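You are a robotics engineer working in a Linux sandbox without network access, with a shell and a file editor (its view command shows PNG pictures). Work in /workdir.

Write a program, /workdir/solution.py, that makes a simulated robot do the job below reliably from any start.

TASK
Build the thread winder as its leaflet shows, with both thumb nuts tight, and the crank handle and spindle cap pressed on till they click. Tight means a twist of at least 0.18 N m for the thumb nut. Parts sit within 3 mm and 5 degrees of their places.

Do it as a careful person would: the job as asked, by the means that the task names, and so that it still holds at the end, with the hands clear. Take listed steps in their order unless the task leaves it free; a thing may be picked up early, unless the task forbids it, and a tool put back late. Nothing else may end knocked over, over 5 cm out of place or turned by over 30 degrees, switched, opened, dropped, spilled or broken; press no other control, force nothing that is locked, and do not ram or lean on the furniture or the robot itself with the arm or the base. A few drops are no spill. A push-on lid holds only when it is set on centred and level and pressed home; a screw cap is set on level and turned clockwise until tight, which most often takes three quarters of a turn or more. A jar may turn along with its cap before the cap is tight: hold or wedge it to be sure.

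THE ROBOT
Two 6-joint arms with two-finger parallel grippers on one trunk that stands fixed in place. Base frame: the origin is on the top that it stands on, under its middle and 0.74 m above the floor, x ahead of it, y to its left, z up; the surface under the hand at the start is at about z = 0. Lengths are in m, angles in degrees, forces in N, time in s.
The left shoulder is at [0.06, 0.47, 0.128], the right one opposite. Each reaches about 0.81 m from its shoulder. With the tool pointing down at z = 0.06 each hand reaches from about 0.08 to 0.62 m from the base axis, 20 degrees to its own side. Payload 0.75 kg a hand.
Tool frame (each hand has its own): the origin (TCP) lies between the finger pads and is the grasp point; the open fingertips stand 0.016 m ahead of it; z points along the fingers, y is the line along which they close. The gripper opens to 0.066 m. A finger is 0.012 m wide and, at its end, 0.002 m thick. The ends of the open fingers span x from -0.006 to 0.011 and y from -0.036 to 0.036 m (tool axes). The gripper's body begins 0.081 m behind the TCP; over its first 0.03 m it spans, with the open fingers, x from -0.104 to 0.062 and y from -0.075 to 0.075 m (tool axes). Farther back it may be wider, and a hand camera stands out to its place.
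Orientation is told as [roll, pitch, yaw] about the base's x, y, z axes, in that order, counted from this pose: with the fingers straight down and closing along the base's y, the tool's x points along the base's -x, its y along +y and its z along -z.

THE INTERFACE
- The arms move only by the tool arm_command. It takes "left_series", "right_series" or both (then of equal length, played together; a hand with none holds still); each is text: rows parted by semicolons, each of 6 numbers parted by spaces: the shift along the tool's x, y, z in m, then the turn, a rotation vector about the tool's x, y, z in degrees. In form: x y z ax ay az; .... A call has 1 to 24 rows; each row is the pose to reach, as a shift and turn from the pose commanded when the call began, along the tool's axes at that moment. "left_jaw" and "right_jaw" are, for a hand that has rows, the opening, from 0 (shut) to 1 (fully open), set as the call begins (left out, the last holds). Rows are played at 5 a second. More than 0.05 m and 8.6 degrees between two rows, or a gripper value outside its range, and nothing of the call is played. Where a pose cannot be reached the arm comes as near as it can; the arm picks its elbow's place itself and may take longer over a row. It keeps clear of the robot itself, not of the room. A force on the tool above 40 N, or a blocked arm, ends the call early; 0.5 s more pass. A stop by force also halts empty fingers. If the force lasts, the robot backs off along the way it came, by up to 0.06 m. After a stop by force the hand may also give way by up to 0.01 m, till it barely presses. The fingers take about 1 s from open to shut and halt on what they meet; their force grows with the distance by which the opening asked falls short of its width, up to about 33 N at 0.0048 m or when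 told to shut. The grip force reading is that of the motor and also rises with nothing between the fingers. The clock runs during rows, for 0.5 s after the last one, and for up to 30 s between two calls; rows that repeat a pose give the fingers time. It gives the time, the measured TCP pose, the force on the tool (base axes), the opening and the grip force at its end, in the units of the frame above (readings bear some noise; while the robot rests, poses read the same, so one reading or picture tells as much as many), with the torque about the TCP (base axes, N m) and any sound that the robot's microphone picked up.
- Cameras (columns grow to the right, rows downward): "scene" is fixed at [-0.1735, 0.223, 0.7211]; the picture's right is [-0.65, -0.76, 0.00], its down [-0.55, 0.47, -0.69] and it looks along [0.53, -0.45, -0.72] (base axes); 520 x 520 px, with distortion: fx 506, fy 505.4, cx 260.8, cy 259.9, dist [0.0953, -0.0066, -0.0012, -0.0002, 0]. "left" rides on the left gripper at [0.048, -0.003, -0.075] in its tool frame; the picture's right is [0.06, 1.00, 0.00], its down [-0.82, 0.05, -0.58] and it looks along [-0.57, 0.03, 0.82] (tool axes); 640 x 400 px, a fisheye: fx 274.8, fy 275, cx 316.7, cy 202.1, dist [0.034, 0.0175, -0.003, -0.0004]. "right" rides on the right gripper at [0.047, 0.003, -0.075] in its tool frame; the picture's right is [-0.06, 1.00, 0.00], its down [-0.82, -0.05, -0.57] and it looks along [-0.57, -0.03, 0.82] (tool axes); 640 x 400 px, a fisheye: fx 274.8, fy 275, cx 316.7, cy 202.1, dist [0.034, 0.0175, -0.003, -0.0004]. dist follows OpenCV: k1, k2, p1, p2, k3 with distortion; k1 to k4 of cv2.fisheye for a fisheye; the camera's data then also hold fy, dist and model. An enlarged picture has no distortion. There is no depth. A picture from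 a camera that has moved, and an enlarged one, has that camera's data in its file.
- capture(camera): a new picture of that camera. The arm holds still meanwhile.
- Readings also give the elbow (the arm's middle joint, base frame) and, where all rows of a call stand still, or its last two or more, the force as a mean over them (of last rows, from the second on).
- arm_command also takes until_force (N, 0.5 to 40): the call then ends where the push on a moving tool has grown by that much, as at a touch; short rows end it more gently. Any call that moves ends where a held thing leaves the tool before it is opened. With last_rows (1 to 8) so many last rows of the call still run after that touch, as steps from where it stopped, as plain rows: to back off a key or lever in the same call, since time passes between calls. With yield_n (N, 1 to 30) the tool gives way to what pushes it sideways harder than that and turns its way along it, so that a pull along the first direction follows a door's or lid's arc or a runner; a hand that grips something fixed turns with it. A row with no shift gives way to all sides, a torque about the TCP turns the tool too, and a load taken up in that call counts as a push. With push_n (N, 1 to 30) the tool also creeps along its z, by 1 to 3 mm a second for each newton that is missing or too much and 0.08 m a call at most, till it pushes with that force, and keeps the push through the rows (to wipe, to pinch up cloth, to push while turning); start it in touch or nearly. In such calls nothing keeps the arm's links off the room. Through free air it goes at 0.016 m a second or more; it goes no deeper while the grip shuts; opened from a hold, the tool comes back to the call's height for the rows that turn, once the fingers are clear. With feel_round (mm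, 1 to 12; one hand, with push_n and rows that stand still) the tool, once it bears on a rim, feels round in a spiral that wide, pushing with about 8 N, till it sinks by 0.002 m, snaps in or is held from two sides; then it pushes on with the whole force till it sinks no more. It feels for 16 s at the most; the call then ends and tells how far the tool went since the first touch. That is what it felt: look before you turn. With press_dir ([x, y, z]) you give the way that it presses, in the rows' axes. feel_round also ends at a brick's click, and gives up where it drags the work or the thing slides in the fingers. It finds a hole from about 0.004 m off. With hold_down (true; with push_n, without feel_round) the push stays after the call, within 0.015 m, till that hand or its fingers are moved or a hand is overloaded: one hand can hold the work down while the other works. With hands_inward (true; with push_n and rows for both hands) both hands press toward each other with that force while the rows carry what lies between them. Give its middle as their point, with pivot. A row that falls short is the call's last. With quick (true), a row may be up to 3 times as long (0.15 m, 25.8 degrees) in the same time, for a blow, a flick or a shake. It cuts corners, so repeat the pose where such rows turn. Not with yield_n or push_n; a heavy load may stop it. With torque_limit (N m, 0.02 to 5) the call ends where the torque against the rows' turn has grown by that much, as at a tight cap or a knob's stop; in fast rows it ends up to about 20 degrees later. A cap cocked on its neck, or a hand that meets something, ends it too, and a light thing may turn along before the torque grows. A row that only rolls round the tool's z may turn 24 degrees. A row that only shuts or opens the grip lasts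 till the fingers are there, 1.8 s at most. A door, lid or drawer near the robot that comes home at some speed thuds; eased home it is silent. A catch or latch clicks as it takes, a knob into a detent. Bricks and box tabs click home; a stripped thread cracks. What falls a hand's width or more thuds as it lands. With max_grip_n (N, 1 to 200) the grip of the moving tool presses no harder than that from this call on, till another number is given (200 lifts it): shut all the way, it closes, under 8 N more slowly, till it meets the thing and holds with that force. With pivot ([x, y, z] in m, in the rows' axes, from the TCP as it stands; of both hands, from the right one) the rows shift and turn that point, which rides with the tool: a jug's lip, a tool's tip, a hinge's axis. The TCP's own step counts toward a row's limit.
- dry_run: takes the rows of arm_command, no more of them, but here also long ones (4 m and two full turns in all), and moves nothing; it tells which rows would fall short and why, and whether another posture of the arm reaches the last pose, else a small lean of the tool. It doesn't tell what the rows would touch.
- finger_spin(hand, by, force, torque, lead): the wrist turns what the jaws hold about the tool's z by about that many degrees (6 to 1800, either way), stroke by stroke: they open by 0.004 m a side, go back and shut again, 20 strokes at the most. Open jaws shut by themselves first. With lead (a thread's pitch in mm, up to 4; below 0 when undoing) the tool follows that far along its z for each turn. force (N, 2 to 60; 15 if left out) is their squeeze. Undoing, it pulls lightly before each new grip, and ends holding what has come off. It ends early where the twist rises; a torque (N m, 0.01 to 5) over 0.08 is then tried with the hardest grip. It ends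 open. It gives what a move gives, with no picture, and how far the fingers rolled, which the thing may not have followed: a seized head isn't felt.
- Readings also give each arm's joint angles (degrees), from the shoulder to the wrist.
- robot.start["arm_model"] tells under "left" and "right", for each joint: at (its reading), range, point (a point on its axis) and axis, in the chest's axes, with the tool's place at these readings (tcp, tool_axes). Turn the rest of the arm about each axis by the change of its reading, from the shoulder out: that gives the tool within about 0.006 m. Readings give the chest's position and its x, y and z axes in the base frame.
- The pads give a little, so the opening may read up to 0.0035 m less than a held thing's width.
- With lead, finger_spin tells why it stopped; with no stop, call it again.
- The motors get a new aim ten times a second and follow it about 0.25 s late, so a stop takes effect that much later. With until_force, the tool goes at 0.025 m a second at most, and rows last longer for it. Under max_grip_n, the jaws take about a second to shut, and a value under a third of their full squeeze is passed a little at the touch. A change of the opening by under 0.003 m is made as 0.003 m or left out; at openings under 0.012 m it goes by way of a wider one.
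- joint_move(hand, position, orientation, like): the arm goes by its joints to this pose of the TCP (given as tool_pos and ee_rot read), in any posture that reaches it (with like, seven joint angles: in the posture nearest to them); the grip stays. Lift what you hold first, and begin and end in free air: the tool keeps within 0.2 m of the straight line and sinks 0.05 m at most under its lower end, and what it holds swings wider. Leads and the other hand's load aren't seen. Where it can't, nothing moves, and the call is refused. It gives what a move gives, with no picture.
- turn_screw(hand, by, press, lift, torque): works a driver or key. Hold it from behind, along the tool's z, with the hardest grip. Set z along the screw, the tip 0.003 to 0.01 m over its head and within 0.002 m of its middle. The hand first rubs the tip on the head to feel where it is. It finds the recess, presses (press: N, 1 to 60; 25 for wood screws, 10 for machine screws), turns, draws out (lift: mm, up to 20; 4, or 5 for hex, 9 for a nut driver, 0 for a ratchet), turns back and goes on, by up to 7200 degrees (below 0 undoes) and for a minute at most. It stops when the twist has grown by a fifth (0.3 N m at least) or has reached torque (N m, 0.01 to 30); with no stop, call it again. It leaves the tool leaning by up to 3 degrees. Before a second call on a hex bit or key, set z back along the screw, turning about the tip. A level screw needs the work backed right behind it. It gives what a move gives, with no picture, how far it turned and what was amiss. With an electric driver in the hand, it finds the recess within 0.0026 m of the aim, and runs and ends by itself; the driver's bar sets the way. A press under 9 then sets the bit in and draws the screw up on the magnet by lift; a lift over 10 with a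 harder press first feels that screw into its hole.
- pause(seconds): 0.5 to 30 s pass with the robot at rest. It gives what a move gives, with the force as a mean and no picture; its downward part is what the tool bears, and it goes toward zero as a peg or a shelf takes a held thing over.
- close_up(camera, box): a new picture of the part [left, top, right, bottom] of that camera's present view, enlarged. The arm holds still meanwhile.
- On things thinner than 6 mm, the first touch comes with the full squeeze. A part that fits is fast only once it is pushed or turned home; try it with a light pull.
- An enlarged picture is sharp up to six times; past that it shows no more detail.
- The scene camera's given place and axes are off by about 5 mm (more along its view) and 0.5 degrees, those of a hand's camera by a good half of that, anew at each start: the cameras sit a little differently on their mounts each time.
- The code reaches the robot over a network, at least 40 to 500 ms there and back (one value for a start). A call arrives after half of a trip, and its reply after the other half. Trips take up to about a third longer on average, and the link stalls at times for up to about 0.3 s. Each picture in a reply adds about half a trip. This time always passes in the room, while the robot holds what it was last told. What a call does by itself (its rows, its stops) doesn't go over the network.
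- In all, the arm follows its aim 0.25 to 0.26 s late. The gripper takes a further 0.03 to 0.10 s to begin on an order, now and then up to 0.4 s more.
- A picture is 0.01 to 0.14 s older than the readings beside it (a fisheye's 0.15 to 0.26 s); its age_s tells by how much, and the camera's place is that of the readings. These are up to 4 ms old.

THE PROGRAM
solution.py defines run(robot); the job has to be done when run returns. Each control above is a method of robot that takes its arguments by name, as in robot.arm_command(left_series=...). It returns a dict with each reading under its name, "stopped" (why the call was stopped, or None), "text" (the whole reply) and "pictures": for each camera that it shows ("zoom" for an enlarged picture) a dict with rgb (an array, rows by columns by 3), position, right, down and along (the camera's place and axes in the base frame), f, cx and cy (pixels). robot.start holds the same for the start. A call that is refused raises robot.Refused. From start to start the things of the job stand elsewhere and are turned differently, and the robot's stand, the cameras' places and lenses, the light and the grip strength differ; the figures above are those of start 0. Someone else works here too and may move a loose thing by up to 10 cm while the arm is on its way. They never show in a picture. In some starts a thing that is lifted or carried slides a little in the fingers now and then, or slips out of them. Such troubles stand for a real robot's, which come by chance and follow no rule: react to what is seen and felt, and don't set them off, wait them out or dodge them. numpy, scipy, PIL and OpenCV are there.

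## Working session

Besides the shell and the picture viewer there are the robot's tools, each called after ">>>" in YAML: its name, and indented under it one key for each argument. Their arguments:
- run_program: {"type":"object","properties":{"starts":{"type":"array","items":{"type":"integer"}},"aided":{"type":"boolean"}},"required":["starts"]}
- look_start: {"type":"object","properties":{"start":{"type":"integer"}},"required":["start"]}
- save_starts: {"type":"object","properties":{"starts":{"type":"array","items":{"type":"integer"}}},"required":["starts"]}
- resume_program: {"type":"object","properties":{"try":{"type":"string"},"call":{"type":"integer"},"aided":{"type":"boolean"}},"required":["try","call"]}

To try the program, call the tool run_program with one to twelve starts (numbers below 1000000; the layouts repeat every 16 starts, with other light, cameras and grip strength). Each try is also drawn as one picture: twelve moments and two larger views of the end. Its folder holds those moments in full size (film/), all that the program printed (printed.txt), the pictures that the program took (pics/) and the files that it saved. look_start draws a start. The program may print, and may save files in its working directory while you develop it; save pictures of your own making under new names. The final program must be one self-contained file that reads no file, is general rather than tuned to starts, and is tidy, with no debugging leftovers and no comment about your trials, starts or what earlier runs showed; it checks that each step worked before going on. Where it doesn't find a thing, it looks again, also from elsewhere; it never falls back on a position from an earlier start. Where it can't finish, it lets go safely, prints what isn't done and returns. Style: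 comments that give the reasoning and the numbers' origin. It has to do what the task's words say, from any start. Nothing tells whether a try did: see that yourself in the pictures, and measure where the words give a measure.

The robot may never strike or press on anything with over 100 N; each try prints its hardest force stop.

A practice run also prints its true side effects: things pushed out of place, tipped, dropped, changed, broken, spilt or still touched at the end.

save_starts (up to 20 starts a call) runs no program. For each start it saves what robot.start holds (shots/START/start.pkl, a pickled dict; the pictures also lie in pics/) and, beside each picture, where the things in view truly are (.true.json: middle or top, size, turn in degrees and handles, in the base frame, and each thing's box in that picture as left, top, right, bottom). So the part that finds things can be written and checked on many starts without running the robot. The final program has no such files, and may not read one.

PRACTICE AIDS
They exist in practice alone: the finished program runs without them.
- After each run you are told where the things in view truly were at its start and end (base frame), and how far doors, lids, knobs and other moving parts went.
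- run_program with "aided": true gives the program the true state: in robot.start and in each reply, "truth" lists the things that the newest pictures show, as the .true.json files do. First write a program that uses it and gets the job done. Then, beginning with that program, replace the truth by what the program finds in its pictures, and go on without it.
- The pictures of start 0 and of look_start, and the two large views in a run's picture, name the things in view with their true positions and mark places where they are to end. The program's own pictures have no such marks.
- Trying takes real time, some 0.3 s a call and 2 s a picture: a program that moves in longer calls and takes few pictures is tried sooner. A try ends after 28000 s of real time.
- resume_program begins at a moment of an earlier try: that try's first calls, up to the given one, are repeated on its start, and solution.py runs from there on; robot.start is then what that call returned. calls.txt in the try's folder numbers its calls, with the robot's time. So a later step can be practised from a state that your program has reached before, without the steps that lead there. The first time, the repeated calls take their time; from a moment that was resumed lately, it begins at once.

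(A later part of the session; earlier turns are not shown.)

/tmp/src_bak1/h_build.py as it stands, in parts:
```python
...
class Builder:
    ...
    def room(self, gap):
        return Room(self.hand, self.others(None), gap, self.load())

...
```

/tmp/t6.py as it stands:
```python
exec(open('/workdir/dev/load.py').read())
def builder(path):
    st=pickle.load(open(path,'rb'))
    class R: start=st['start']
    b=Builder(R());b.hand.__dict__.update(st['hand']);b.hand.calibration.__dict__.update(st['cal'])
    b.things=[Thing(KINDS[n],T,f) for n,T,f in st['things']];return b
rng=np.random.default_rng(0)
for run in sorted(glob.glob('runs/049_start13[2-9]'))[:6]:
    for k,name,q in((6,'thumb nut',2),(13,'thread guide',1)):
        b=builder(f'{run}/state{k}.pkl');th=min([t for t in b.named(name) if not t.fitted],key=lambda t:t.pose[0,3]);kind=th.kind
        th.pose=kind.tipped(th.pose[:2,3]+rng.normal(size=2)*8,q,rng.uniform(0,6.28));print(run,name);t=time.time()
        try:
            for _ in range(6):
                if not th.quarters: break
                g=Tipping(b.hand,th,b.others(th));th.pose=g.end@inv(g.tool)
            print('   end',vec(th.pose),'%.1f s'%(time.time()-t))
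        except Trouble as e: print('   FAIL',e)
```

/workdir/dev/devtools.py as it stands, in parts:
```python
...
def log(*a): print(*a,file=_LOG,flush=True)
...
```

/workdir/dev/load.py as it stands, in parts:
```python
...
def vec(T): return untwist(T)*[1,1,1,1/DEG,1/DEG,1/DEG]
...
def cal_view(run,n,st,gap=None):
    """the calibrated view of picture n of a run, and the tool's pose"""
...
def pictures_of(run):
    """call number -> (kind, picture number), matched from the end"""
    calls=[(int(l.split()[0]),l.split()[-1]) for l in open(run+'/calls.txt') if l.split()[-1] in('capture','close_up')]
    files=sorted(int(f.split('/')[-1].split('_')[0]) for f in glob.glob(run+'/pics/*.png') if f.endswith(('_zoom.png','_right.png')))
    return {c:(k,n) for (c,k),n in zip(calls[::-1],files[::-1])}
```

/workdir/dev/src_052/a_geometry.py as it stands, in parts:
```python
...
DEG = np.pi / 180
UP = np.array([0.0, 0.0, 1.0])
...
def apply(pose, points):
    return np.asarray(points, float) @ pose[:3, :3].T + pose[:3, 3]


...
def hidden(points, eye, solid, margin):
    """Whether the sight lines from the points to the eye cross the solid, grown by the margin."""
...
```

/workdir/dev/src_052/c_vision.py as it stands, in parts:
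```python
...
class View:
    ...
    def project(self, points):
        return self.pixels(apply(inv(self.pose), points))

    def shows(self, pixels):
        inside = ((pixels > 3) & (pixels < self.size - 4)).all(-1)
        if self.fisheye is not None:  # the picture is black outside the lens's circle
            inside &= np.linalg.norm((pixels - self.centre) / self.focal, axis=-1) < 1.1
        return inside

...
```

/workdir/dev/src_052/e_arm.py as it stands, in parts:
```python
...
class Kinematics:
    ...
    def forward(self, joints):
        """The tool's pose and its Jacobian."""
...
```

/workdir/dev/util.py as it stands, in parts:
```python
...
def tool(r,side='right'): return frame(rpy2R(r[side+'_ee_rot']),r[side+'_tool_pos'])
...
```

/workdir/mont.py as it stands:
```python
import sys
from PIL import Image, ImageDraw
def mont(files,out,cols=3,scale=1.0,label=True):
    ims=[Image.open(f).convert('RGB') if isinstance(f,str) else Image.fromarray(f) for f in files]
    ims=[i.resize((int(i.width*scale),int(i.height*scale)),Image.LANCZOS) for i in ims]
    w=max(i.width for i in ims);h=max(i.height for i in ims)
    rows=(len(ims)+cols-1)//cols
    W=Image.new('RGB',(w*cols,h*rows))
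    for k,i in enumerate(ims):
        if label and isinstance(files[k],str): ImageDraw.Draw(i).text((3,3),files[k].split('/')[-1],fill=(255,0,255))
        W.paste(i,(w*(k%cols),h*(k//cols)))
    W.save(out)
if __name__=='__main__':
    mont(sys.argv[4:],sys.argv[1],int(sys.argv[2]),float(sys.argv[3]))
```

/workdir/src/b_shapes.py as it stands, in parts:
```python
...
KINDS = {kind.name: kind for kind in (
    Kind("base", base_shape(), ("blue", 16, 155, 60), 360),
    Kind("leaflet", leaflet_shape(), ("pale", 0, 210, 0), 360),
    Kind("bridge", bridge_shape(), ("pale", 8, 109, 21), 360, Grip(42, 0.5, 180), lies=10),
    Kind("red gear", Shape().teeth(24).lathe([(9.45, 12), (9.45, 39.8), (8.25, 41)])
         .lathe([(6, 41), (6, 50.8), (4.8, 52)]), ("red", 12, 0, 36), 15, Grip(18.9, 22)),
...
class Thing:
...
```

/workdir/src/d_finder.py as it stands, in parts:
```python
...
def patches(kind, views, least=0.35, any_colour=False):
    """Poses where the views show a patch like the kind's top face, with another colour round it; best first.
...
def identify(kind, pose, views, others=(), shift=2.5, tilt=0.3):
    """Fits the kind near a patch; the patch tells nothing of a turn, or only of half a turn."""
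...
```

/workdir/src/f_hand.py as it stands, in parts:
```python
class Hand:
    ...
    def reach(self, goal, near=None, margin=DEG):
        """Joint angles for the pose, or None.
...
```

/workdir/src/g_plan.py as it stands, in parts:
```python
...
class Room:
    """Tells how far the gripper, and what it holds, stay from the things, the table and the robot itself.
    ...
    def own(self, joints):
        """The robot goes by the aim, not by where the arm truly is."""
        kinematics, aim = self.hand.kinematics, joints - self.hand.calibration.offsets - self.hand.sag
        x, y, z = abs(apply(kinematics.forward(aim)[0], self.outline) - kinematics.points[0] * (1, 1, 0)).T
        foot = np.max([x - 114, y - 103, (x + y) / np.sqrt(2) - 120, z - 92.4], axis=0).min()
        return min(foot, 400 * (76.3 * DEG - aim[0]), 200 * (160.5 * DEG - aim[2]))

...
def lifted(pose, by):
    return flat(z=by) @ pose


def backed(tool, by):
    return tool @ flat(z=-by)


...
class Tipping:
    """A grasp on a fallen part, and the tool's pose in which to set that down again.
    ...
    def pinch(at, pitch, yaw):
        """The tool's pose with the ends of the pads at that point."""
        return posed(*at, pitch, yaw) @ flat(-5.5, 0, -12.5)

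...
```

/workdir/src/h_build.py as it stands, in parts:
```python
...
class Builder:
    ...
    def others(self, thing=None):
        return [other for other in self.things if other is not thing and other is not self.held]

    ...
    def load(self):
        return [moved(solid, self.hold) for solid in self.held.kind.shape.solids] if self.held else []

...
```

```bash
cd /workdir; for s in 162 164 167; do echo == $s; grep -n -B32 -m1 "TROUBLE tension" runs/054_start$s/log.txt | cut -c1-210 | grep -v "route rise" | tail -24; done
```

```text
== 162
1529-      play 1 t 1835.1 F [0.5, -0.4, 2.3] gap 39.8 off [-0.   -0.08 -0.33 -0.02  0.06 -0.08] 
1530-      play 6 t 1837.2 F [-1.4, -1.7, -0.2] gap 39.8 off [-0.21 -0.27  0.06 -0.05  0.07 -0.33] 
1531-    fit base 1 share 0.81 n 366 moved [-0.49 -0.23  0.66 -0.24  0.13  0.03] sd [0.14 0.27 0.48 0.23 0.2  0.15]
1532-    snap 99 base
1533-    fit tension disc 1 share 0.92 n 71 moved [ 0.04  0.18  0.12  0.36 -0.16 -0.  ] sd [0.14 0.17 0.68 0.89 0.92 0.  ]
1534-    snap 100 tension disc
1535-  placed tension disc [ 0.03  0.17  1.67  0.36 -0.16  0.11]
1536-=== step 12 tension disc call 1009 t 1839.5 cpu 95
1537-  choose tension disc score 6.7 grip,pitch,turn,end,src,dst [ 1.    0.   75.   15.   13.74 13.77] at [ 438.79 -317.51   -0.68]
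1539-      play 21 t 1854.0 F [-2.1, 0.2, -1.7] gap 34.7 off [ 0.14 -0.03 -0.05  0.1  -0.09 -0.07] 
1540-    fit tension disc 1 share 1.00 n 110 moved [-0.38 -0.76  0.7   0.26 -0.    0.  ] sd [0.12 0.21 0.63 0.47 0.48 0.  ]
1541-    snap 101 tension disc
1542-      play 3 t 1857.3 F [0.5, 0.6, -1.7] gap 34.7 off [ 0.21 -0.17  0.28 -0.23 -0.25  0.15] 
1543-      play 6 t 1859.4 F [-1.8, -0.4, -1.0] gap 34.7 off [ 0.21  0.03 -0.2  -0.03  0.1   0.05] 
1544-      play 3 t 1861.0 F [3.5, 0.3, -0.4] gap 34.7 off [ 0.02  0.02 -0.21 -0.11  0.04  0.21] 
1545-      play 3 t 1862.4 F [-2.4, -0.4, -0.2] gap 34.7 off [ 0.    0.02 -0.01  0.07 -0.16  0.18] 
1546-    settle [1.65 1.25 0.62] sag [ 0.07  0.95  0.49 -0.06  0.02  0.1 ]
1547-      play 1 t 1863.6 F [1.0, -0.1, 0.4] gap 28.6 off [-0.01  0.05 -0.05 -0.12 -0.14  0.01] 
1548-  gripped 28.6 31.0
1549-      play 4 t 1865.3 F [-1.6, 0.3, -0.9] gap 28.6 off [-0.    0.08  0.38 -0.07 -0.32  0.11] 
1550-    vantage 33 cost 0.35 (14, 0, 0)
1552-      play 19 t 1868.1 F [-3.5, -1.6, -0.8] gap 0.0 off [ -6.77  30.9  -41.58  -0.1   11.39 -73.27] stopped in row 3 (right hand): the held thing left the tool; the commanded pose is now the measured one s
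1553-  SLIDE tension disc -78.1 true [0.427, -0.316, 0.005] [0.0, 0.009] in travel call 1021 gap 0.0
1554:  TROUBLE tension disc the tension disc slipped out of the fingers call 1021
== 164
1462-    down -2.0 [-0.06  0.26  0.36  0.18  0.03  0.18]
1463-    fit tension disc 1 share 0.96 n 57 moved [ 0.04 -0.06  0.   -0.22 -0.11  0.  ] sd [0.22 0.14 0.39 0.93 0.82 0.  ]
1464-    snap 106 tension disc
1465-  down [-0.02  0.2   0.36 -0.05 -0.09  0.18]
1466-      play 1 t 1602.3 F [0.5, 0.3, 2.4] gap 39.8 off [-0.   -0.59 -0.15  0.1  -0.06 -0.25] 
1467-      play 6 t 1604.2 F [-4.7, -1.2, -2.7] gap 39.8 off [ 0.18 -0.68  0.42  0.1   0.37 -0.27] 
1468-    fit base 1 share 0.77 n 387 moved [-0.09  0.33  0.32  0.01  0.12 -0.02] sd [0.16 0.3  0.49 0.2  0.21 0.14]
1469-    snap 107 base
1470-    fit tension disc 1 share 1.00 n 78 moved [-0.17  0.22  0.72 -0.29 -0.13 -0.  ] sd [0.23 0.13 0.63 0.86 0.81 0.  ]
1471-    snap 108 tension disc
1472-  placed tension disc [-0.16  0.22  1.08 -0.29 -0.13  0.18]
1473-=== step 12 tension disc call 940 t 1605.9 cpu 96
1474-  choose tension disc score 6.3 grip,pitch,turn,end,src,dst [  1.     0.   270.   180.    13.45  13.39] at [ 450.97 -329.75    0.26]
1476-      play 15 t 1618.2 F [-2.1, -1.2, -0.3] gap 34.7 off [ 0.07 -0.34  0.1  -0.    0.23 -0.13] 
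1477-    fit tension disc 1 share 0.97 n 111 moved [-0.66 -0.43  1.23 -0.22 -0.01  0.  ] sd [0.1  0.22 0.63 0.47 0.48 0.  ]
1478-    snap 109 tension disc
1479-      play 3 t 1621.0 F [-5.6, -1.3, -0.5] gap 34.7 off [-0.03 -0.14  0.04  0.16  0.16 -0.2 ] 
1480-      play 6 t 1623.0 F [-3.4, -1.1, -0.6] gap 34.7 off [-0.07 -0.12 -0.04  0.07  0.18 -0.28] 
1481-    settle [0.45] sag [ 0.    0.82  0.57  0.05  0.17 -0.06]
1482-      play 1 t 1624.0 F [-0.6, 0.3, 0.7] gap 28.6 off [-0.04 -0.1   0.   -0.   -0.08 -0.21] 
1483-  gripped 28.6 29.4
1484-      play 4 t 1625.7 F [-3.3, -1.9, -0.2] gap 0.0 off [ 0.05  0.11  0.01 -0.09  0.04  0.06] stopped in row 3 (right hand): the held thing left the tool; the commanded pose is now the measured one stopped 
1485-  SLIDE tension disc -19.2 true [0.455, -0.34, 0.005] [0.0, 0.009] in pick call 949 gap 0.0
1486:  TROUBLE tension disc the tension disc slipped out of the fingers call 949
== 167
1336-  down [-0.12  0.47  0.3  -0.06  0.06 -0.15]
1337-      play 1 t 1601.9 F [1.1, 3.4, 0.4] gap 39.6 off [-0.26 -0.34 -0.05  0.2  -0.19 -0.35] 
1338-      play 6 t 1603.9 F [-4.4, -2.4, -1.1] gap 39.6 off [-0.1  -0.44  0.32  0.06 -0.19  0.16] 
1339-    fit base 1 share 0.68 n 354 moved [ 0.01  0.47 -0.08 -0.1   0.09 -0.18] sd [0.17 0.32 0.51 0.21 0.22 0.16]
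1340-    snap 91 base
1341-    fit tension disc 1 share 0.95 n 76 moved [-0.2   0.27  0.85 -0.09 -0.27 -0.  ] sd [0.2  0.13 0.59 0.88 0.82 0.  ]
1342-    snap 92 tension disc
1343-  placed tension disc [-0.2   0.27  1.15 -0.09 -0.27 -0.15]
1344-=== step 12 tension disc call 852 t 1606.0 cpu 105
1345-  choose tension disc score 2.9 grip,pitch,turn,end,src,dst [  1.    -8.   105.   345.    11.96  13.79] at [ 471.68 -392.94    1.22]
1347-      play 24 t 1620.3 F [-2.7, -0.6, -0.8] gap 34.6 off [-0.15 -0.19  0.08 -0.    0.05 -0.02] 
1348-    fit tension disc 1 share 0.83 n 103 moved [ 0.36 -1.27  0.58  0.06  0.07  0.  ] sd [0.1  0.13 0.63 0.49 0.49 0.  ]
1349-    snap 93 tension disc
1350-      play 3 t 1623.6 F [-6.4, -2.1, -2.0] gap 34.6 off [ 0.02 -0.02  0.03 -0.05  0.3   0.19] 
1351-      play 6 t 1625.6 F [5.3, 1.6, -0.6] gap 34.6 off [ 0.04  0.09 -0.37  0.1  -0.32  0.01] 
1352-      play 3 t 1627.0 F [0.9, 0.6, -0.6] gap 34.6 off [ 0.07  0.07 -0.22  0.06  0.27  0.07] 
1353-    settle [3.43 0.7 ] sag [0.02 0.99 0.41 0.03 0.09 0.05]
1354-      play 1 t 1628.2 F [6.1, 1.0, -0.1] gap 28.4 off [ 0.04  0.08 -0.21  0.12 -0.09 -0.01] 
1355-  gripped 28.400000000000002 33.1
1356-      play 4 t 1629.9 F [3.6, 1.5, -1.9] gap 28.4 off [ 0.05 -0.03  0.24  0.03 -0.29  0.25] 
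1357-    vantage 32 cost 0.35 (14, 0, 0)
1359-      play 22 t 1635.9 F [-2.4, -1.1, -1.0] gap 0.0 off [-0.14 -0.32 -0.23 -0.09 -0.   -0.27] stopped in row 22 (right hand): the held thing left the tool; the commanded pose is now the measured one stoppe
1360-  SLIDE tension disc -37.7 true [0.235, -0.33, 0.025] [0.014, 0.035] in travel call 863 gap 0.0
1361:  TROUBLE tension disc the tension disc slipped out of the fingers call 863
```

```bash
cd /workdir; cat dev/devtools.py | head -70; grep -h "room now" runs/054_start*/log.txt | awk '{d=$3-($5<2?$5:2); print int(d/2)*2}' | sort -n | uniq -c
```

```text
# development helpers that the built development program gets in front
import sys,pickle,time,os
sys.path.insert(0,'/workdir')
import numpy as np, cv2
np.set_printoptions(suppress=True,linewidth=220,precision=2)
_LOG=open('log.txt','a');_N=[0]
def log(*a): print(*a,file=_LOG,flush=True)
def vec(T): return untwist(T)*[1,1,1,1/DEG,1/DEG,1/DEG]
def snap(tag,views,items):
    _N[0]+=1;os.makedirs('fits',exist_ok=True)
    for i,view in enumerate(views):
        img=np.ascontiguousarray(view.rgb.copy())
        for it in items:
            P,uv,n=outline(view,it[0],it[1],it[2] if len(it)>2 else ())
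            if len(P)==0: continue
            d,c=nearest_edges(view,uv,n,2)
            for u,dd,cc in zip(uv,d,c):
                cv2.circle(img,tuple(int(v) for v in u*16),12,(0,255,0) if abs(dd)<0.8 and cc>0.25 else (255,0,255),-1,cv2.LINE_AA,4)
        cv2.imwrite('fits/%03d_%d_%s.png'%(_N[0],i,tag.replace(' ','_')),img[...,::-1])
    log('    snap',_N[0],tag)
NAMES={'winder base':'base','large red gear':'red gear','white gear':'white gear','green spindle gear':'green gear','bridge plate':'bridge','spacer sleeve':'sleeve','empty yellow core':'core','thread guide':'thread guide','tension disc':'tension disc','teal thread spool':'spool','thumb nut':'thumb nut','crank handle':'crank','spindle cap':'cap'}
def true_things(truth):
    out=[]
    for t in truth:
        if t['name'] not in NAMES: continue
        k=NAMES[t['name']];T=flat(t['centre'][0]*1000,t['centre'][1]*1000,t['foot_top_z'][0]*1000,t['yaw']*DEG)
        if k=='white gear': T=T@flat(yaw=11.25*DEG)
        if k=='crank': T=T@flat(18.6)
        out.append((k,T))
    return out
class Counter:
    """wraps the robot to count its calls and to log true moves"""
    def __init__(s,robot,n=0): s.__dict__.update(robot=robot,n=n,start=robot.start,Refused=robot.Refused,last={},busy=None,truth=None)
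    def __getattr__(s,name):
        f=getattr(s.robot,name)
        def call(**k):
            r=f(**k);s.n+=1
            if r.get('truth'):
                s.truth=r['truth'];groups={}
                for t in r['truth']: groups.setdefault(NAMES.get(t['name'],t['name']),[]).append(np.array(t['centre'])*1000)
                for k_,cs in groups.items():
                    old=s.last.setdefault(k_,[]);free=list(range(len(old)));new=[]
                    for c in cs:
                        near=[i for i in free if norm(c-old[i])<(1.5 if k_=='base' else 4)]
                        if near: free.remove(near[0])
                        else: new.append(c)
                    for c in new:
                        if len(old)<(2 if k_ in('sleeve','thumb nut','tension disc') else 1): old.append(c);continue
                        if not free: continue
                        i=min(free,key=lambda i:norm(c-old[i]));free.remove(i)
                        if k_!=s.busy or (abs(c[2]-old[i][2])<1.5 and norm(c-old[i])>8 and not s.builder.held): log('  TRUE MOVE',k_,old[i].round(),'->',c.round(),'call',s.n)
                        old[i]=c
            return r
        return call
def extra(reply): return [l for l in reply['text'].split('\n') if not l.startswith(('time_s','left_','right_','chest','right joints allow','truth','stops so far'))]
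def slidelog(b):
    t=b.hand.robot.truth
    if not t or not b.held: return
    c=apply(b.hand.pose@b.hold,(0,0,b.held.kind.height/2));T=[x for x in t if NAMES.get(x['name'])==b.held.kind.name]
    if not T: return
    x=min(T,key=lambda x:norm(np.array(x['centre'])*1000-c));d=x['centre'][2]*1000-b.hand.pose[2,3]
    key=(id(b.grasp),);old=b.__dict__.get('_sl')
    if old and old[0]==key and abs(d-old[1])>2.5: log('  SLIDE',b.held.kind.name,'%.1f'%(d-old[1]),'true',x['centre'],x.get('foot_top_z'),'in',sys._getframe(2).f_code.co_name,'call',b.hand.robot.n,'gap',b.hand.gap)
    b._sl=(key,d,b.grasp)
     35 0
      9 2
     10 4
     23 6
     12 8
     17 10
     19 12
```

```bash
cd /workdir; for r in 049 050 051 053 054; do echo run $r; cat runs/${r}_start*/log.txt 2>/dev/null | grep "choose" | sed 's/  choose //; s/ score.*dst \[ */ /' | awk '{n=$1; i=2; if ($2 !~ /^[0-9]/) {n=n"_"$2; i=3}; c[n" "$i]++} END {for (k in c) printf "%s:%d  ", k, c[k]; print ""}' | tr -s ' ' | fold -w 220; done; diff <(cat dev/src_052/[a-z]_*.py) <(cat src/[a-z]_*.py) | grep -v "^[<>] *$" | head -120
```

```text
run 049
crank 0.:3 crank 1.:9 bridge 0.:12 sleeve 0.:24 white_gear 0.:12 thread_guide 0.:14 tension_disc 0.:21 thumb_nut 0.:35 green_gear 0.:12 tension_disc 1.:3 red_gear 0.:14 core 0.:12 spool 0.:12 cap 0.:12 
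run 050
bridge 1.:1 
run 051
bridge 0.:6 bridge 1.:1 sleeve 0.:14 thumb_nut 0.:19 
run 053
crank 0.:1 crank 1.:6 bridge 0.:8 sleeve 0.:17 white_gear 0.:8 thread_guide 0.:14 tension_disc 0.:10 thumb_nut 0.:34 green_gear 0.:8 tension_disc 1.:3 red_gear 0.:9 core 0.:6 spool 0.:4 cap 0.:6 
run 054
crank 0.:5 crank 1.:5 bridge 0.:9 sleeve 0.:16 white_gear 0.:8 thread_guide 0.:19 tension_disc 0.:16 thumb_nut 0.:45 green_gear 0.:8 tension_disc 1.:8 red_gear 0.:8 core 0.:8 spool 0.:6 cap 0.:8 
181c181,183
<         self.bulk = np.r_[self.bulk, np.c_[top, np.zeros(len(top))]]
---
>         # Inside the rim the points are sunk balls that touch each other, so that no fingertip fits between them.
>         radii = 3.5 * (np.ptp(top, axis=0)[:2] / 2 - abs(top - top.mean(0))[:, :2] > 3.5).all(1)
>         self.bulk = np.r_[self.bulk, np.c_[top - np.outer(radii, UP), radii]]
272c274
<     shape = Shape().lathe([(7.1, 0), (7.1, 4)], smooth=[1]).circle(3.2, 13)
---
>     shape = Shape().circle(3.85, 0, faces=[(0, -1)] * 2).lathe([(7.1, 0), (7.1, 4)], smooth=[1]).circle(3.2, 13)
275,276c277,278
<         for r, z, a, b in ((13, 4.6, (0.7, 0, -0.7), (1, 0, 0)), (13, 12.4, (1, 0, 0), (0.7, 0, 0.7)),
<                            (12.4, 13, (0.7, 0, 0.7), UP)):
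---
>         for r, z, a, b in ((12.4, 4, -UP, (0.7, 0, -0.7)), (13, 4.6, (0.7, 0, -0.7), (1, 0, 0)),
>                            (13, 12.4, (1, 0, 0), (0.7, 0, 0.7)), (12.4, 13, (0.7, 0, 0.7), UP)):
358a361
>     falls: for a part that tumbles when it slips out, how high its middle lies upright, on its side and on its head.
361c364
<     def __init__(self, name, shape, patch=None, period=0, *grips, count=1, lies=0):
---
>     def __init__(self, name, shape, patch=None, period=0, *grips, count=1, lies=0, falls=()):
364c367,371
<         self.count, self.lies, self.height = count, lies, shape.bulk[:, 2].max()
---
>         self.count, self.lies, self.falls, self.height = count, lies, falls, shape.bulk[:, 2].max()
>     def tipped(self, xy, quarters, heading):
>         """Its pose on the table when it has tipped toward the heading by so many quarter turns."""
>         return flat(*xy, self.falls[quarters], heading) @ frame(rot([0, quarters * np.pi / 2, 0])) @ flat(z=-self.falls[0])
382,384c389,391
<     Kind("thumb nut", nut_shape(), ("yellow", 13, 0, 13), 30, Grip(26, 3, 30), count=2),
<     Kind("thread guide", guide_shape(), ("yellow", 20, 0, 9), 180, Grip(17.8, 6)),
<     Kind("tension disc", Shape().bore(3.3, 9).lathe([(14.95, 0), (14.95, 8), (4.3, 9)], smooth=[2]),
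---
>     Kind("thumb nut", nut_shape(), ("yellow", 13, 0, 13), 30, Grip(26, 3, 30), count=2, falls=(6.5, 13, 6.5)),
>     Kind("thread guide", guide_shape(), ("yellow", 20, 0, 9), 180, Grip(17.8, 6), falls=(10, 8.9)),
>     Kind("tension disc", Shape().bore(3.3, 9).lathe([(14.95, 0.9), (14.95, 8), (4.3, 9)], smooth=[2]),
393a401,405
>     @property
>     def quarters(self):
>         """By how many quarter turns it has tipped over."""
>         return round(tilt_of(self.pose) / (np.pi / 2)) if self.kind.falls else 0
659c671,684
< def recognise(views, things, misses, any_colour=False):
---
> def any_way_up(kind, xy, views, others):
>     """Fits a part that may have tumbled; on its side, the way it points is found before its roll.
>     A nut on its head shows all the edges of an upright one and its boss besides, so their number counts too.
>     """
>     doubt = np.array([1.5, 4, 4, 10 * DEG, DEG, DEG])  # lying so, its x axis points down
>     sides = [locate(kind.shape, kind.tipped(xy, 1, heading * DEG), views, doubt, others, tries=1) for heading in range(0, 360, 20)]
>     poses = [max(sides, key=lambda fit: fit.share).pose] + [kind.tipped(xy, q, 0) for q in range(0, len(kind.falls), 2)]
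>     fits = [identify(kind, pose, views, others, 3, 1) for pose in poses]
>     log("    postures", np.array([fit.share for fit in fits]), [fit.count for fit in fits])  # dev
>     return max(fits, key=lambda fit: fit.share ** 2 * fit.count)
> def recognise(views, things, misses, fallen, any_colour=False):
664a690
>     The fallen kinds need not be upright.
673c699
<             fit = identify(kind, pose, views, solids)
---
>             fit = any_way_up(kind, pose[:2, 3], views, solids) if kind in fallen else identify(kind, pose, views, solids)
823c849,855
<         """Joint angles for the pose, or None. Plans keep off the joints' ends, and 7 mm short of a straight arm."""
---
>         """Joint angles for the pose, or None.
>         Plans keep off the joints' ends, and 7 mm short of a straight arm; but a joint that is already
>         near its end may stay there.
>         """
>         ends = self.kinematics.limits + self.calibration.offsets
>         low, high = ends + margin * np.array([[3, 3, 17, 3, 3, 3], [-3, -3, -3, -3, -8, -3]])
827a860,861
>         else:
>             low, high = np.clip([np.minimum(low, near - DEG), np.maximum(high, near + DEG)], *ends)
829,833c863
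<         if joints is None:
<             return None
<         low, high = self.kinematics.limits + margin * np.array([[3, 3, 17, 3, 3, 3], [-3, -3, -3, -3, -8, -3]])
<         read = joints - self.calibration.offsets
<         return joints if (read > low).all() and (read < high).all() and joints[2] > low[2] else None
---
>         return joints if joints is not None and (joints > low).all() and (joints < high).all() else None
897,899c927,931
<         """Moves to the pose again and again, until the points lie within that of their places; gives the error."""
<         going = self.line(goal, learn=learn)
<         trace = [self.error(goal, points)]  # dev
---
>         """Moves to the pose again and again, until the points lie within that of their places; gives the error.
>         In free air a large error shrinks by a third each time. If it stays, something is in the way.
>         """
>         going, errors = self.line(goal, learn=learn), [np.inf, self.error(goal, points)]
901c933
<             if not going or self.error(goal, points) < within:
---
>             if not going or errors[-1] < within or errors[-1] > 0.9 * errors[-2] > 3.2:
904,906c936,938
<             trace.append(self.error(goal, points))  # dev
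<         log("    settle", np.array(trace), "sag", self.sag / DEG)  # dev
<         return self.error(goal, points)
---
>             errors.append(self.error(goal, points))
>         log("    settle", np.array(errors[1:]), "sag", self.sag / DEG)  # dev
>         return errors[-1]
1006c1038
<         strain = 0.005 * roll + 0.1 * max(0, roll - 150) + 0.15 * max(0, 35 - elbow)
---
>         strain = 0.005 * roll + 0.1 * max(0, roll - 150) + 0.5 * max(0, roll - 164) + 0.15 * max(0, 35 - elbow)
1039a1072,1138
> class Tipping:
>     """A grasp on a fallen part, and the tool's pose in which to set that down again.
>     Leaning by 40 degrees one way or by 50 the other, the gripper's body stays 6 mm over the table; from
>     the one lean to the other the part tips by a quarter turn. Where there is no room to come at it so,
>     it is first moved, as it lies, to a spot that has the room.
>     """
>     LEANS = ((40, 0), (-50, 180))  # pitch, and yaw from the way that the part points
>     SPOTS = corners(range(160, 441, 40), range(-540, -19, 40), [0])  # where the parts are laid out
>     def __init__(self, hand, thing, others):
>         kind, quarters = thing.kind, thing.quarters
>         self.grip, self.hover = kind.grips[0], 45
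>         room, (middle, heading) = Room(hand, others, self.grip.opening), self.lying(thing)
```

```bash
cd /workdir; for f in runs/0[2-5][0-9]_start*/log.txt; do if grep -q "slipped out" $f; then j=$(grep JUDGE $f | cut -c7-40); grep -B2 "TROUBLE.*slipped out" $f | grep -E "SLIDE|stopped in row" | sed -E 's/.*play ([0-9]+) .*stopped in row ([0-9]+).*/row \2\/\1/; s/  SLIDE//; s/call.*//' | tr '\n' ' ' | sed "s|^|${f:5:13} |; s|\$| => $j\n|"; fi; done | cut -c1-260; grep -h "placed red gear\|placed green gear" runs/05[34]_start*/log.txt | tr -d '[]' | awk '{printf "%s:%.1f ", $2, $6}'
```

```text
042_start69/l row 4/4  => core [-1.1 -0.7  1.2] yaw 0; threa
045_start91/l row 3/3  bridge -7.1 true [0.227, -0.209, 0.037] [0.033, 0.041] in insert   => all in place
045_start93/l row 4/4  thumb nut -19.3 true [0.407, -0.327, 0.007] [0.0, 0.013] in pick   => all in place
046_start104/  thread guide -19.9 true [0.349, -0.417, 0.036] [0.0, 0.073] in pick   => all in place
046_start105/ row 4/11  bridge -71.0 true [0.37, -0.184, 0.014] [0.01, 0.018] in travel  row 4/4  thumb nut -17.0 true [0.438, -0.139, 0.007] [0.0, 0.013] in pick   => cap [-0.2 -1.   1.7] yaw 0
046_start108/ row 5/18  thread guide -90.8 true [0.409, -0.42, 0.036] [0.0, 0.072] in travel   => all in place
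046_start99/l row 4/4  thumb nut -15.9 true [0.471, -0.198, 0.007] [0.0, 0.013] in pick   tension disc 12.3 true [0.234, -0.351, 0.05] [0.031, 0.069] in insert   => tension disc [-12.6  -0.9  -4. ] y
047_start118/ row 1/12  bridge -39.6 true [0.372, -0.183, 0.014] [0.01, 0.018] in travel   thread guide -21.1 true [0.339, -0.446, 0.036] [0.0, 0.072] in pick   => all in place
047_start119/ row 4/20  crank -114.2 true [0.227, -0.462, 0.019] [0.0, 0.038] in travel   thread guide -21.6 true [0.341, -0.452, 0.037] [0.001, 0.073] in pick   => all in place
047_start120/ row 4/4  bridge -17.2 true [0.394, -0.194, 0.014] [0.01, 0.018] in pick   => all in place
047_start99/l row 7/12  bridge -120.4 true [0.35, -0.161, 0.004] [0.0, 0.008] in travel   => all in place
048_start122/ row 9/10  bridge -131.6 true [0.355, -0.176, 0.004] [0.0, 0.008] in travel   => bridge [  8.7  93.1 -33.1] yaw -2;
049_start138/ row 4/4  thread guide -19.4 true [0.375, -0.354, 0.036] [0.0, 0.072] in pick   => all in place
051_start94/l row 7/11  bridge -110.6 true [0.328, -0.18, 0.013] [0.0, 0.026] in travel  row 10/14  thumb nut -62.2 true [0.374, -0.092, 0.007] [0.0, 0.013] in travel   => all in place
054_start162/ row 3/19  tension disc -78.1 true [0.427, -0.316, 0.005] [0.0, 0.009] in travel   => all in place
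054_start163/ row 6/18  thumb nut -163.0 true [0.418, -0.003, 0.007] [0.0, 0.013] in travel   => 
054_start164/ row 3/4  tension disc -19.2 true [0.455, -0.34, 0.005] [0.0, 0.009] in pick   => all in place
054_start167/ row 22/22  tension disc -37.7 true [0.235, -0.33, 0.025] [0.014, 0.035] in travel   => tension disc [-0.8 -0.7 -9. ] yaw 
054_start169/ row 5/11  bridge -66.5 true [0.375, -0.182, 0.014] [0.01, 0.018] in travel  row 5/18  thumb nut -156.3 true [0.461, -0.026, 0.014] [-0.004, 0.031] in travel  row 4/4  thumb nut -16.3 true [0.395, -0.06, 0.007] [0.0, 0.013] in pick   => all in pla
red:1.2 green:0.9 red:0.6 green:0.5 red:1.1 green:1.0 red:0.7 green:1.2 red:1.4 green:1.8 red:0.6 green:0.6 red:0.8 green:0.3 red:1.3 green:1.2 red:0.8 green:1.0 red:1.0 green:1.2 red:1.0 green:1.2 red:0.5 green:1.0 red:1.6 green:1.1 red:0.6 green:0.8 red:1.5 green:0.5 red:1.1 green:0.8 
```

```bash
cd /workdir; grep -n -A60 "UPSET" runs/054_start163/log.txt | grep -A60 "0.336\|0.33" | grep -v "snap\|candidate\|postures" | cut -c1-330 | head -40; ls runs/054_start167/film | tail -3
```

```text
489-      play 12 t 557.0 F [-7.5, -14.4, -8.6] gap 66.0 off [ 0.18 -0.65  0.33 -0.63  0.31 -0.02] 
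490-    route rise 0 spare 81.0 ends [99. 99.]
491-      play 19 t 563.2 F [2.9, 1.8, 3.8] gap 66.0 off [ 0.37 -0.84 -0.23 -0.58  0.17  0.66] 
492-    route rise 0 spare 81.0 ends [99. 99.]
493-      play 10 t 567.4 F [-4.3, 3.4, -3.7] gap 66.0 off [ 0.79 -0.59 -0.07 -0.55  0.59  0.96] 
494-    route rise 0 spare 81.0 ends [99. 99.]
495-      play 13 t 572.3 F [2.5, -2.2, 2.6] gap 66.0 off [ 0.17 -0.62 -0.6  -0.68  0.34  0.13] 
496-    route rise 0 spare 81.0 ends [99. 99.]
497-      play 20 t 578.6 F [-3.2, -0.5, -3.3] gap 66.0 off [ 0.09 -0.62  0.57 -0.46 -0.16  0.38] 
498-    route rise 0 spare 81.0 ends [99. 99.]
499-      play 20 t 584.9 F [-2.1, -2.6, -3.1] gap 66.0 off [ 0.06 -0.39  0.5  -0.53 -0.11  0.01] 
500-    route rise 0 spare 45.8 ends [99.   63.84]
501-      play 20 t 591.2 F [-0.5, -0.1, 0.2] gap 66.0 off [-0.02 -0.21  0.12 -0.48  0.22  0.55] 
502-    fit base 1 share 0.72 n 2488 moved [ 0.06  0.13 -1.03  0.04  0.02 -0.12] sd [0.14 0.09 0.3  0.09 0.08 0.05]
518-  survey: missing [] [('rest', 401.0, -165.0), ('leaflet', 509.0, -206.0), ('spool', 380.0, -345.0), ('core', 194.0, -471.0), ('crank', 329.0, -523.0), ('cap', 315.0, -433.0), ('thumb nut', 474.0, -200.0), ('thumb nut', 399.0, -19.0), ('thread guide', 410.0, -465.0), ('tension disc', 470.0, -406.0), ('tension disc', 469.0, -
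519-  tipping thumb nut quarters 2 tips True first 8.2 40 154 best 12.5 [400.   -20.    13.   -50.   363.94] from [399.42 -18.8    7.33]
520-    route rise 150 spare 13.3 ends [63.16 31.29]
521-      play 13 t 618.6 F [-6.1, -16.9, -6.5] gap 44.0 off [-0.26 -1.12  1.49  0.65 -0.26  0.74] 
522-      play 13 t 622.0 F [4.7, 12.7, 0.3] gap 44.0 off [ 0.    1.25 -1.52  0.22  0.2  -0.56] 
524-    fit thumb nut 1 share 0.95 n 186 moved [ 0.    0.   -0.    0.01  0.    0.01] sd [0.17 0.14 0.5  0.68 0.66 1.23]
526-  tipping thumb nut quarters 2 tips True first 8.1 40 156 best 12.5 [400.   -20.    13.   -50.   366.37] from [399.39 -19.59   7.28]
527-    route rise 150 spare 13.2 ends [28.17 31.22]
528-      play 13 t 628.0 F [-1.3, -5.3, 0.6] gap 44.0 off [-0.07  0.45 -0.85  0.17  0.43 -0.36] 
529-    look again 0.9454117464940851
530-    fit thumb nut 1 share 0.94 n 186 moved [-0.07  0.02 -0.12 -0.03  0.03  0.09] sd [0.18 0.12 0.52 0.69 0.67 1.25]
532-      play 3 t 632.5 F [-0.7, -0.9, 0.5] gap 44.0 off [-0.03  0.36 -0.46  0.24  0.19  0.09] 
533-      play 6 t 634.4 F [4.0, 5.7, -0.1] gap 44.0 off [-0.05 -0.27  0.39  0.06 -0.23  0.42] 
534-    settle [0.66] sag [-0.03  1.54 -0.18  0.21  0.12 -0.12]
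535-      play 1 t 635.8 F [-1.8, -5.1, -1.1] gap 25.2 off [-0.04 -0.24  0.16  0.28  0.3  -0.03] 
536-  gripped 25.2 31.6
537-      play 5 t 637.5 F [-1.2, -3.1, -2.4] gap 25.2 off [-0.02  0.21  0.8   0.11 -0.11  0.09] 
538-    route rise 150 spare 14.0 ends [27.38 31.96]
539-      play 18 t 640.1 F [-4.7, -11.2, -3.5] gap 0.0 off [  0.21  11.2  -20.48   6.36  20.81 -98.31] stopped in row 6 (right hand): the held thing left the tool; the commanded pose is now the measured one heard: thud stopped in row 6 (right hand): the held thing left the tool; the commanded pose is now the measured one
540-  SLIDE thumb nut -163.0 true [0.418, -0.003, 0.007] [0.0, 0.013] in travel call 385 gap 0.0
541-  TROUBLE thumb nut the thumb nut slipped out of the fingers call 385
542-    route rise 150 spare 33.3 ends [62.56 99.  ]
543-      play 17 t 646.5 F [7.9, 12.2, 8.8] gap 65.6 off [ 0.24  0.26  0.24 -0.1  -0.36 -0.32] 
--
1645:UPSET [([0.399, -0.404, 0.009], [-0.002, 0.02], 173.0)] call 1088
1646-    route rise 0 spare 81.0 ends [99. 99.]
09_1441s.png
10_1773s.png
11_2142s.png
```

```bash
cd /workdir; sed -n '1645,$p' runs/054_start163/log.txt | grep -v "snap\|candidate\|postures" | grep -n "tipping\|TROUBLE\|stopped\|reach\|gripped" | cut -c1-520 | head -14
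```

```text
22:  tipping thread guide quarters 1 tips False first 13.7 30 263 best 4.7 [ 360.   -460.      8.9    30.    382.99] from [ 396.55 -431.79    9.23]
27:  tipping thread guide quarters 1 tips False first 13.7 30 263 best 5.0 [ 360.   -460.      8.9    30.    382.74] from [ 396.78 -432.07    9.76]
38:  gripped 16.8 31.0
48:  tipping thread guide quarters 1 tips True first 7.7 40 -157 best 9.3 [ 360.   -460.     10.    -50.     82.92] from [ 359.98 -459.42    9.12]
51:      play 20 t 2086.4 F [0.0, -2.5, 4.0] gap 35.8 off [-0.33 -1.41 -1.08 -2.64  1.47  2.77]  right hand out of reach, approached as far as the arm can: row 18 (row 18: the arm would meet the robot's body; short by 0.011 m and 1.0 degrees)
52:  TROUBLE thread guide the arm was stopped on its way call 1139
54:      play 6 t 2089.4 F [3.2, 0.5, -4.2] gap 45.8 off [  8.55  11.76   0.59  14.43 -11.28 -11.36]  right hand out of reach, approached as far as the arm can: row 1 (row 1: the arm would meet the robot's body; short by 0.01 m and 0.0 degrees)
76:  tipping thread guide quarters 1 tips True first 7.9 40 -157 best 9.3 [ 360.   -460.     10.    -50.     82.86] from [ 360.15 -459.69    9.16]
79:      play 20 t 2181.8 F [0.7, 0.8, 3.7] gap 35.8 off [ 0.08 -1.05 -0.94 -2.19  0.82  2.2 ]  right hand out of reach, approached as far as the arm can: row 18 (row 18: the arm would meet the robot's body; short by 0.005 m and 1.0 degrees)
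80:  TROUBLE thread guide the arm was stopped on its way call 1175
82:      play 6 t 2184.7 F [2.8, 0.3, -4.4] gap 45.8 off [  8.57  12.33   0.48  15.56 -11.46 -12.45]  right hand out of reach, approached as far as the arm can: row 1 (row 1: the arm would meet the robot's body; short by 0.01 m and 1.0 degrees)
104:  tipping thread guide quarters 1 tips True first 7.8 40 -157 best 9.3 [ 360.   -460.     10.    -50.     82.81] from [ 360.23 -459.57    9.14]
107:      play 20 t 2269.6 F [0.9, -1.6, 4.2] gap 35.8 off [ 0.13 -1.64 -1.18 -3.13  0.94  3.85]  right hand out of reach, approached as far as the arm can: row 18 (row 18: the arm would meet the robot's body; short by 0.008 m and 1.0 degrees)
108:  TROUBLE thread guide the arm was stopped on its way call 1211
```

```bash
cd /workdir; cat > /tmp/t7.py <<'EOF'
exec(open('/workdir/dev/load.py').read())
run='runs/054_start167';st=pickle.load(open(run+'/state12.pkl','rb'))
P=pictures_of(run);cs=[c for c in sorted(P) if 863<c<900];print([(c,P[c]) for c in cs])
ims=[]
for c in cs[:9]:
    v,_=cal_view(run,P[c][1],st,66);p=v.project(np.array([[235,-330,25.]]))[0].astype(int)
    if v.shows(p[None])[0]:
        im=cv2.copyMakeBorder(v.rgb,90,90,90,90,cv2.BORDER_CONSTANT)[p[1]:p[1]+180,p[0]:p[0]+180];ims.append(cv2.resize(im,None,fx=1.5,fy=1.5))
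cv2.imwrite('/tmp/a.png',np.concatenate(ims,1)[...,::-1])
EOF
python3 /tmp/t7.py
```

```text
[(869, ('close_up', 932)), (872, ('close_up', 935)), (875, ('close_up', 938)), (878, ('close_up', 941)), (881, ('close_up', 944)), (884, ('close_up', 947)), (887, ('close_up', 950)), (890, ('close_up', 954)), (893, ('close_up', 957)), (898, ('close_up', 962))]
```

View /tmp/a.png

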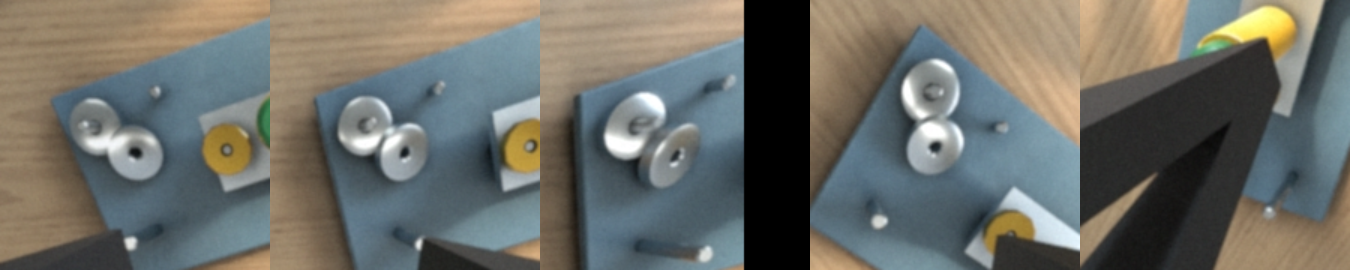

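```bash
cd /workdir; cat > /tmp/t7.py <<'EOF'
exec(open('/workdir/dev/load.py').read())
run='runs/054_start167';st=pickle.load(open(run+'/state12.pkl','rb'))
P=pictures_of(run);cs=[c for c in sorted(P) if 863<c<896]
views=[cal_view(run,P[c][1],st,66)[0] for c in cs]
things=[Thing(KINDS[n],T,f) for n,T,f in st['things'] if not(n=='tension disc' and not f)]
solids=[s for t in things for s in t.solids()]
for name in ('tension disc','thumb nut','sleeve','cap','thread guide','white gear'):
    kind=KINDS[name];kind.lies=16
    t=time.time();n=0
    for score,pose in patches(kind,views):
        if any(hidden(pose[None,:3,3]+UP,pose[:3,3]+300*UP,s,0)[0] for s in solids): continue
        b=inv(things[0].pose)@pose
        if abs(b[0,3])>160 or abs(b[1,3])>65: continue
        for tilt in (0.3,12):
            f=identify(kind,pose,views,solids,2.5,tilt);print(name,'%.2f'%score,tilt,'%.2f'%f.share,f.count,vec(f.pose))
        n+=1
        if n>3: break
    print(time.time()-t)
EOF
python3 /tmp/t7.py
```

```text
tension disc 0.62 0.3 0.10 352 [239.26 -70.7   10.23  -0.     0.    -0.  ]
tension disc 0.62 12 0.15 361 [239.73 -71.48  11.99  -2.08  -1.39   0.01]
tension disc 0.61 0.3 0.44 427 [ 244.1  -330.52   22.26   -0.06    0.03   -0.  ]
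tension disc 0.61 12 0.61 423 [ 242.77 -332.95   21.27  -15.26   10.99   -0.03]
tension disc 0.50 0.3 0.10 343 [152.82 -91.67   9.13  -0.    -0.01   0.  ]
tension disc 0.50 12 0.12 346 [152.96 -91.63   9.14   0.46  -1.37   0.02]
tension disc 0.47 0.3 0.18 497 [ 268.16 -160.54   11.24    0.     -0.01   -0.  ]
tension disc 0.47 12 0.18 505 [ 268.63 -161.35   11.45   -2.85   -4.35    0.01]
4.039480209350586
0.23406147956848145
sleeve 0.65 0.3 0.29 591 [ 249.08 -352.44   15.24   -0.01   -0.02    0.  ]
sleeve 0.65 12 0.32 529 [ 251.24 -353.85   14.12  -12.56  -12.55    0.04]
sleeve 0.59 0.3 0.38 296 [226.19 -98.47  13.98  -0.     0.02   0.  ]
sleeve 0.59 12 0.43 391 [224.17 -97.77  19.27  18.62  16.4    0.08]
sleeve 0.57 0.3 0.31 498 [ 247.72 -168.17    1.95    0.      0.01   -0.  ]
sleeve 0.57 12 0.43 123 [ 242.64 -160.88    8.23  -19.11  -12.32   -0.12]
sleeve 0.57 0.3 0.30 653 [ 258.33 -193.11    9.01   -0.03    0.02   -0.  ]
sleeve 0.57 12 0.31 659 [ 256.33 -195.4     8.99  -12.6     7.61   -0.09]
2.885924816131592
0.1755051612854004
0.18059420585632324
white gear 0.57 0.3 0.16 482 [167.34 -92.85   6.92  -0.01   0.03  -4.7 ]
white gear 0.57 12 0.17 462 [165.17 -95.36   8.5  -14.27   9.84  -3.67]
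white gear 0.47 0.3 0.26 658 [236.38 -75.24   5.79   0.     0.02  15.21]
white gear 0.47 12 0.20 551 [229.03 -76.94  18.48   3.49 -14.28  -8.59]
white gear 0.45 0.3 0.09 465 [ 215.99 -270.56   15.31   -0.01    0.02    1.35]
white gear 0.45 12 0.11 445 [ 213.22 -271.11   18.27  -14.79   17.15   -6.05]
white gear 0.45 0.3 0.18 491 [ 220.59 -286.67   21.8    -0.      0.03   18.07]
white gear 0.45 12 0.18 483 [ 218.11 -285.72   19.14   -3.26   16.29   22.46]
2.2214324474334717
```

```bash
cd /workdir; cat > /tmp/t8.py <<'EOF'
import glob,re,numpy as np,collections
D=collections.defaultdict(lambda:collections.defaultdict(list))
for f in glob.glob('/workdir/runs/0[45][349]_start*/log.txt'):
    step=None
    for l in open(f):
        m=re.match(r'=== step (\d+) (.*) call',l)
        if m: step=m.group(1).zfill(2)+m.group(2)
        for key,pat in(('insert',r'    down (-2.0|0.0|3.6) \['),('down',r'  down \['),('placed',r'  placed ')):
            if re.match(pat,l): D[step][key].append(float(l[l.index('[')+1:l.index(']')].split()[2]))
for s in sorted(D): print(s,*['%s %.1f+-%.1f max %.1f'%(k,np.median(v),np.std(v),max(v)) for k,v in D[s].items()],sep=' | ')
EOF
python3 /tmp/t8.py
```

```text
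00red gear | insert 0.5+-0.3 max 2.1 | down 0.6+-0.4 max 2.3 | placed 1.0+-0.4 max 2.0
01green gear | insert 0.7+-0.3 max 1.5 | down 0.7+-0.4 max 1.4 | placed 1.0+-0.3 max 1.8
02white gear | insert 0.2+-0.3 max 0.8 | down 0.3+-0.3 max 0.8 | placed 0.4+-0.3 max 1.1
03sleeve | insert 0.2+-0.5 max 2.5 | down 0.1+-0.5 max 2.4 | placed 0.6+-0.4 max 1.5
04sleeve | insert 0.4+-0.3 max 1.0 | down 0.8+-0.3 max 1.6 | placed 0.7+-0.2 max 1.5
05bridge | insert -0.2+-0.6 max 1.6 | down 0.0+-0.6 max 1.6 | placed 0.1+-0.5 max 1.4
06thumb nut | insert 6.6+-0.4 max 7.3 | down 6.6+-0.4 max 7.5 | placed 7.0+-2.9 max 8.7
07thumb nut | insert 6.8+-0.4 max 8.0 | down 7.1+-0.4 max 8.1 | placed 7.0+-2.9 max 8.7
08core | insert 0.7+-0.7 max 2.4 | down 0.6+-0.8 max 2.5 | placed 0.5+-0.5 max 1.8
09crank | insert 1.1+-1.7 max 9.7 | down 1.8+-0.9 max 5.5 | placed 0.5+-1.2 max 4.7
10cap | insert 1.4+-0.6 max 2.8 | down 1.6+-0.6 max 3.0 | placed 1.1+-0.8 max 3.2
11tension disc | insert 0.3+-0.5 max 1.2 | down 0.5+-0.4 max 1.6 | placed 0.9+-0.5 max 1.7
12tension disc | insert 0.3+-0.5 max 1.9 | down 0.6+-0.3 max 1.2 | placed 1.1+-0.3 max 1.9
13thread guide | insert 1.9+-1.7 max 5.8 | down 1.4+-0.3 max 2.1 | placed 2.1+-0.5 max 3.3
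14spool | insert 1.3+-1.1 max 2.5 | down 1.4+-1.1 max 2.5 | placed 1.4+-1.1 max 3.6
```

```bash
cd /workdir; cat > /tmp/t9.py <<'EOF'
exec(open('/workdir/dev/load.py').read())
exec(open('/tmp/t6.py').read().split('rng=')[0])
b=builder('runs/054_start163/state13.pkl');h=b.hand;K=h.kinematics
print(K.points, K.tool[:3,3]);print(apply(inv(K.tool),K.points))
T=Tipping.pinch((360,-459.5,9.1),40,-157);room=Room(h,b.others()[:1],36)
for back in (0,20,45):
  for up in (0,20):
    j=h.reach(lifted(backed(T,back),up));
    if j is None: print(back,up,None);continue
    aim=j-h.calibration.offsets-h.sag;P=K.forward(aim)[0];print(back,up,aim/DEG,'own %.1f'%room.own(j),apply(P,[(0,0,-150),(0,0,-200),(0,0,-245)])-K.points[0]*(1,1,0))
print(K.limits/DEG)
EOF
python3 /tmp/t9.py; grep -n "route rise" runs/054_start163/log.txt | sed -n '/^17[0-9][0-9]/p' | head -5
```

```text
[[  60.1 -469.9   79.9]
 [  60.1 -469.9  127.9]
 [  61.5 -468.9  433.8]
 [ 214.6 -357.3  497.6]
 [ 291.2 -301.5  529.5]
 [ 289.6 -302.7  424.8]] [ 288.3 -303.9  329.8]
[[ 224.9  -162.49  255.15]
 [ 225.59 -163.07  207.15]
 [ 228.61 -165.74  -98.72]
 [  76.23  -55.25 -166.06]
 [  -0.02    0.   -199.74]
 [   0.07    0.06  -95.02]]
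0 0 [-14.56  -5.59 156.33 103.48  23.39  47.06] own 14.6 [[201.29 -32.42 133.08]
 [170.85 -44.44 170.88]
 [143.46 -55.25 204.9 ]]
0 20 [-14.57 -11.11 155.24  88.21  22.88  63.68] own 18.4 [[201.07 -32.23 153.28]
 [170.57 -44.36 190.99]
 [143.11 -55.28 224.93]]
20 0 [-17.27 -11.69 157.42  89.72  24.33  59.58] own 10.8 [[189.31 -37.37 148.44]
 [158.81 -49.44 186.17]
 [131.35 -60.3  220.13]]
20 20 [-17.28 -17.01 155.96  75.43  25.39  75.36] own 15.8 [[189.08 -37.15 168.64]
 [158.51 -49.35 206.27]
 [131.   -60.32 240.15]]
45 0 [-21.14 -19.37 158.17  73.61  27.82  74.09] own 8.1 [[174.33 -43.5  167.66]
 [143.74 -55.65 205.29]
 [116.21 -66.59 239.17]]
45 20 [-21.15 -24.23 156.26  62.58  30.52  86.74] own 14.8 [[174.09 -43.25 187.84]
 [143.44 -55.54 225.39]
 [115.87 -66.6  259.18]]
[[-175. -104.    2. -175. -105. -175.]
 [ 175.   70.  178.  175.  126.  175.]]
1701:    route rise 150 spare 1.6 ends [14.2   7.89]
1707:    route rise 150 spare 7.7 ends [11.71 99.  ]
1710:    route rise 0 spare 80.5 ends [99.   98.48]
1712:    route rise 0 spare 81.0 ends [99. 99.]
1714:    route rise 0 spare 81.0 ends [99. 99.]
```

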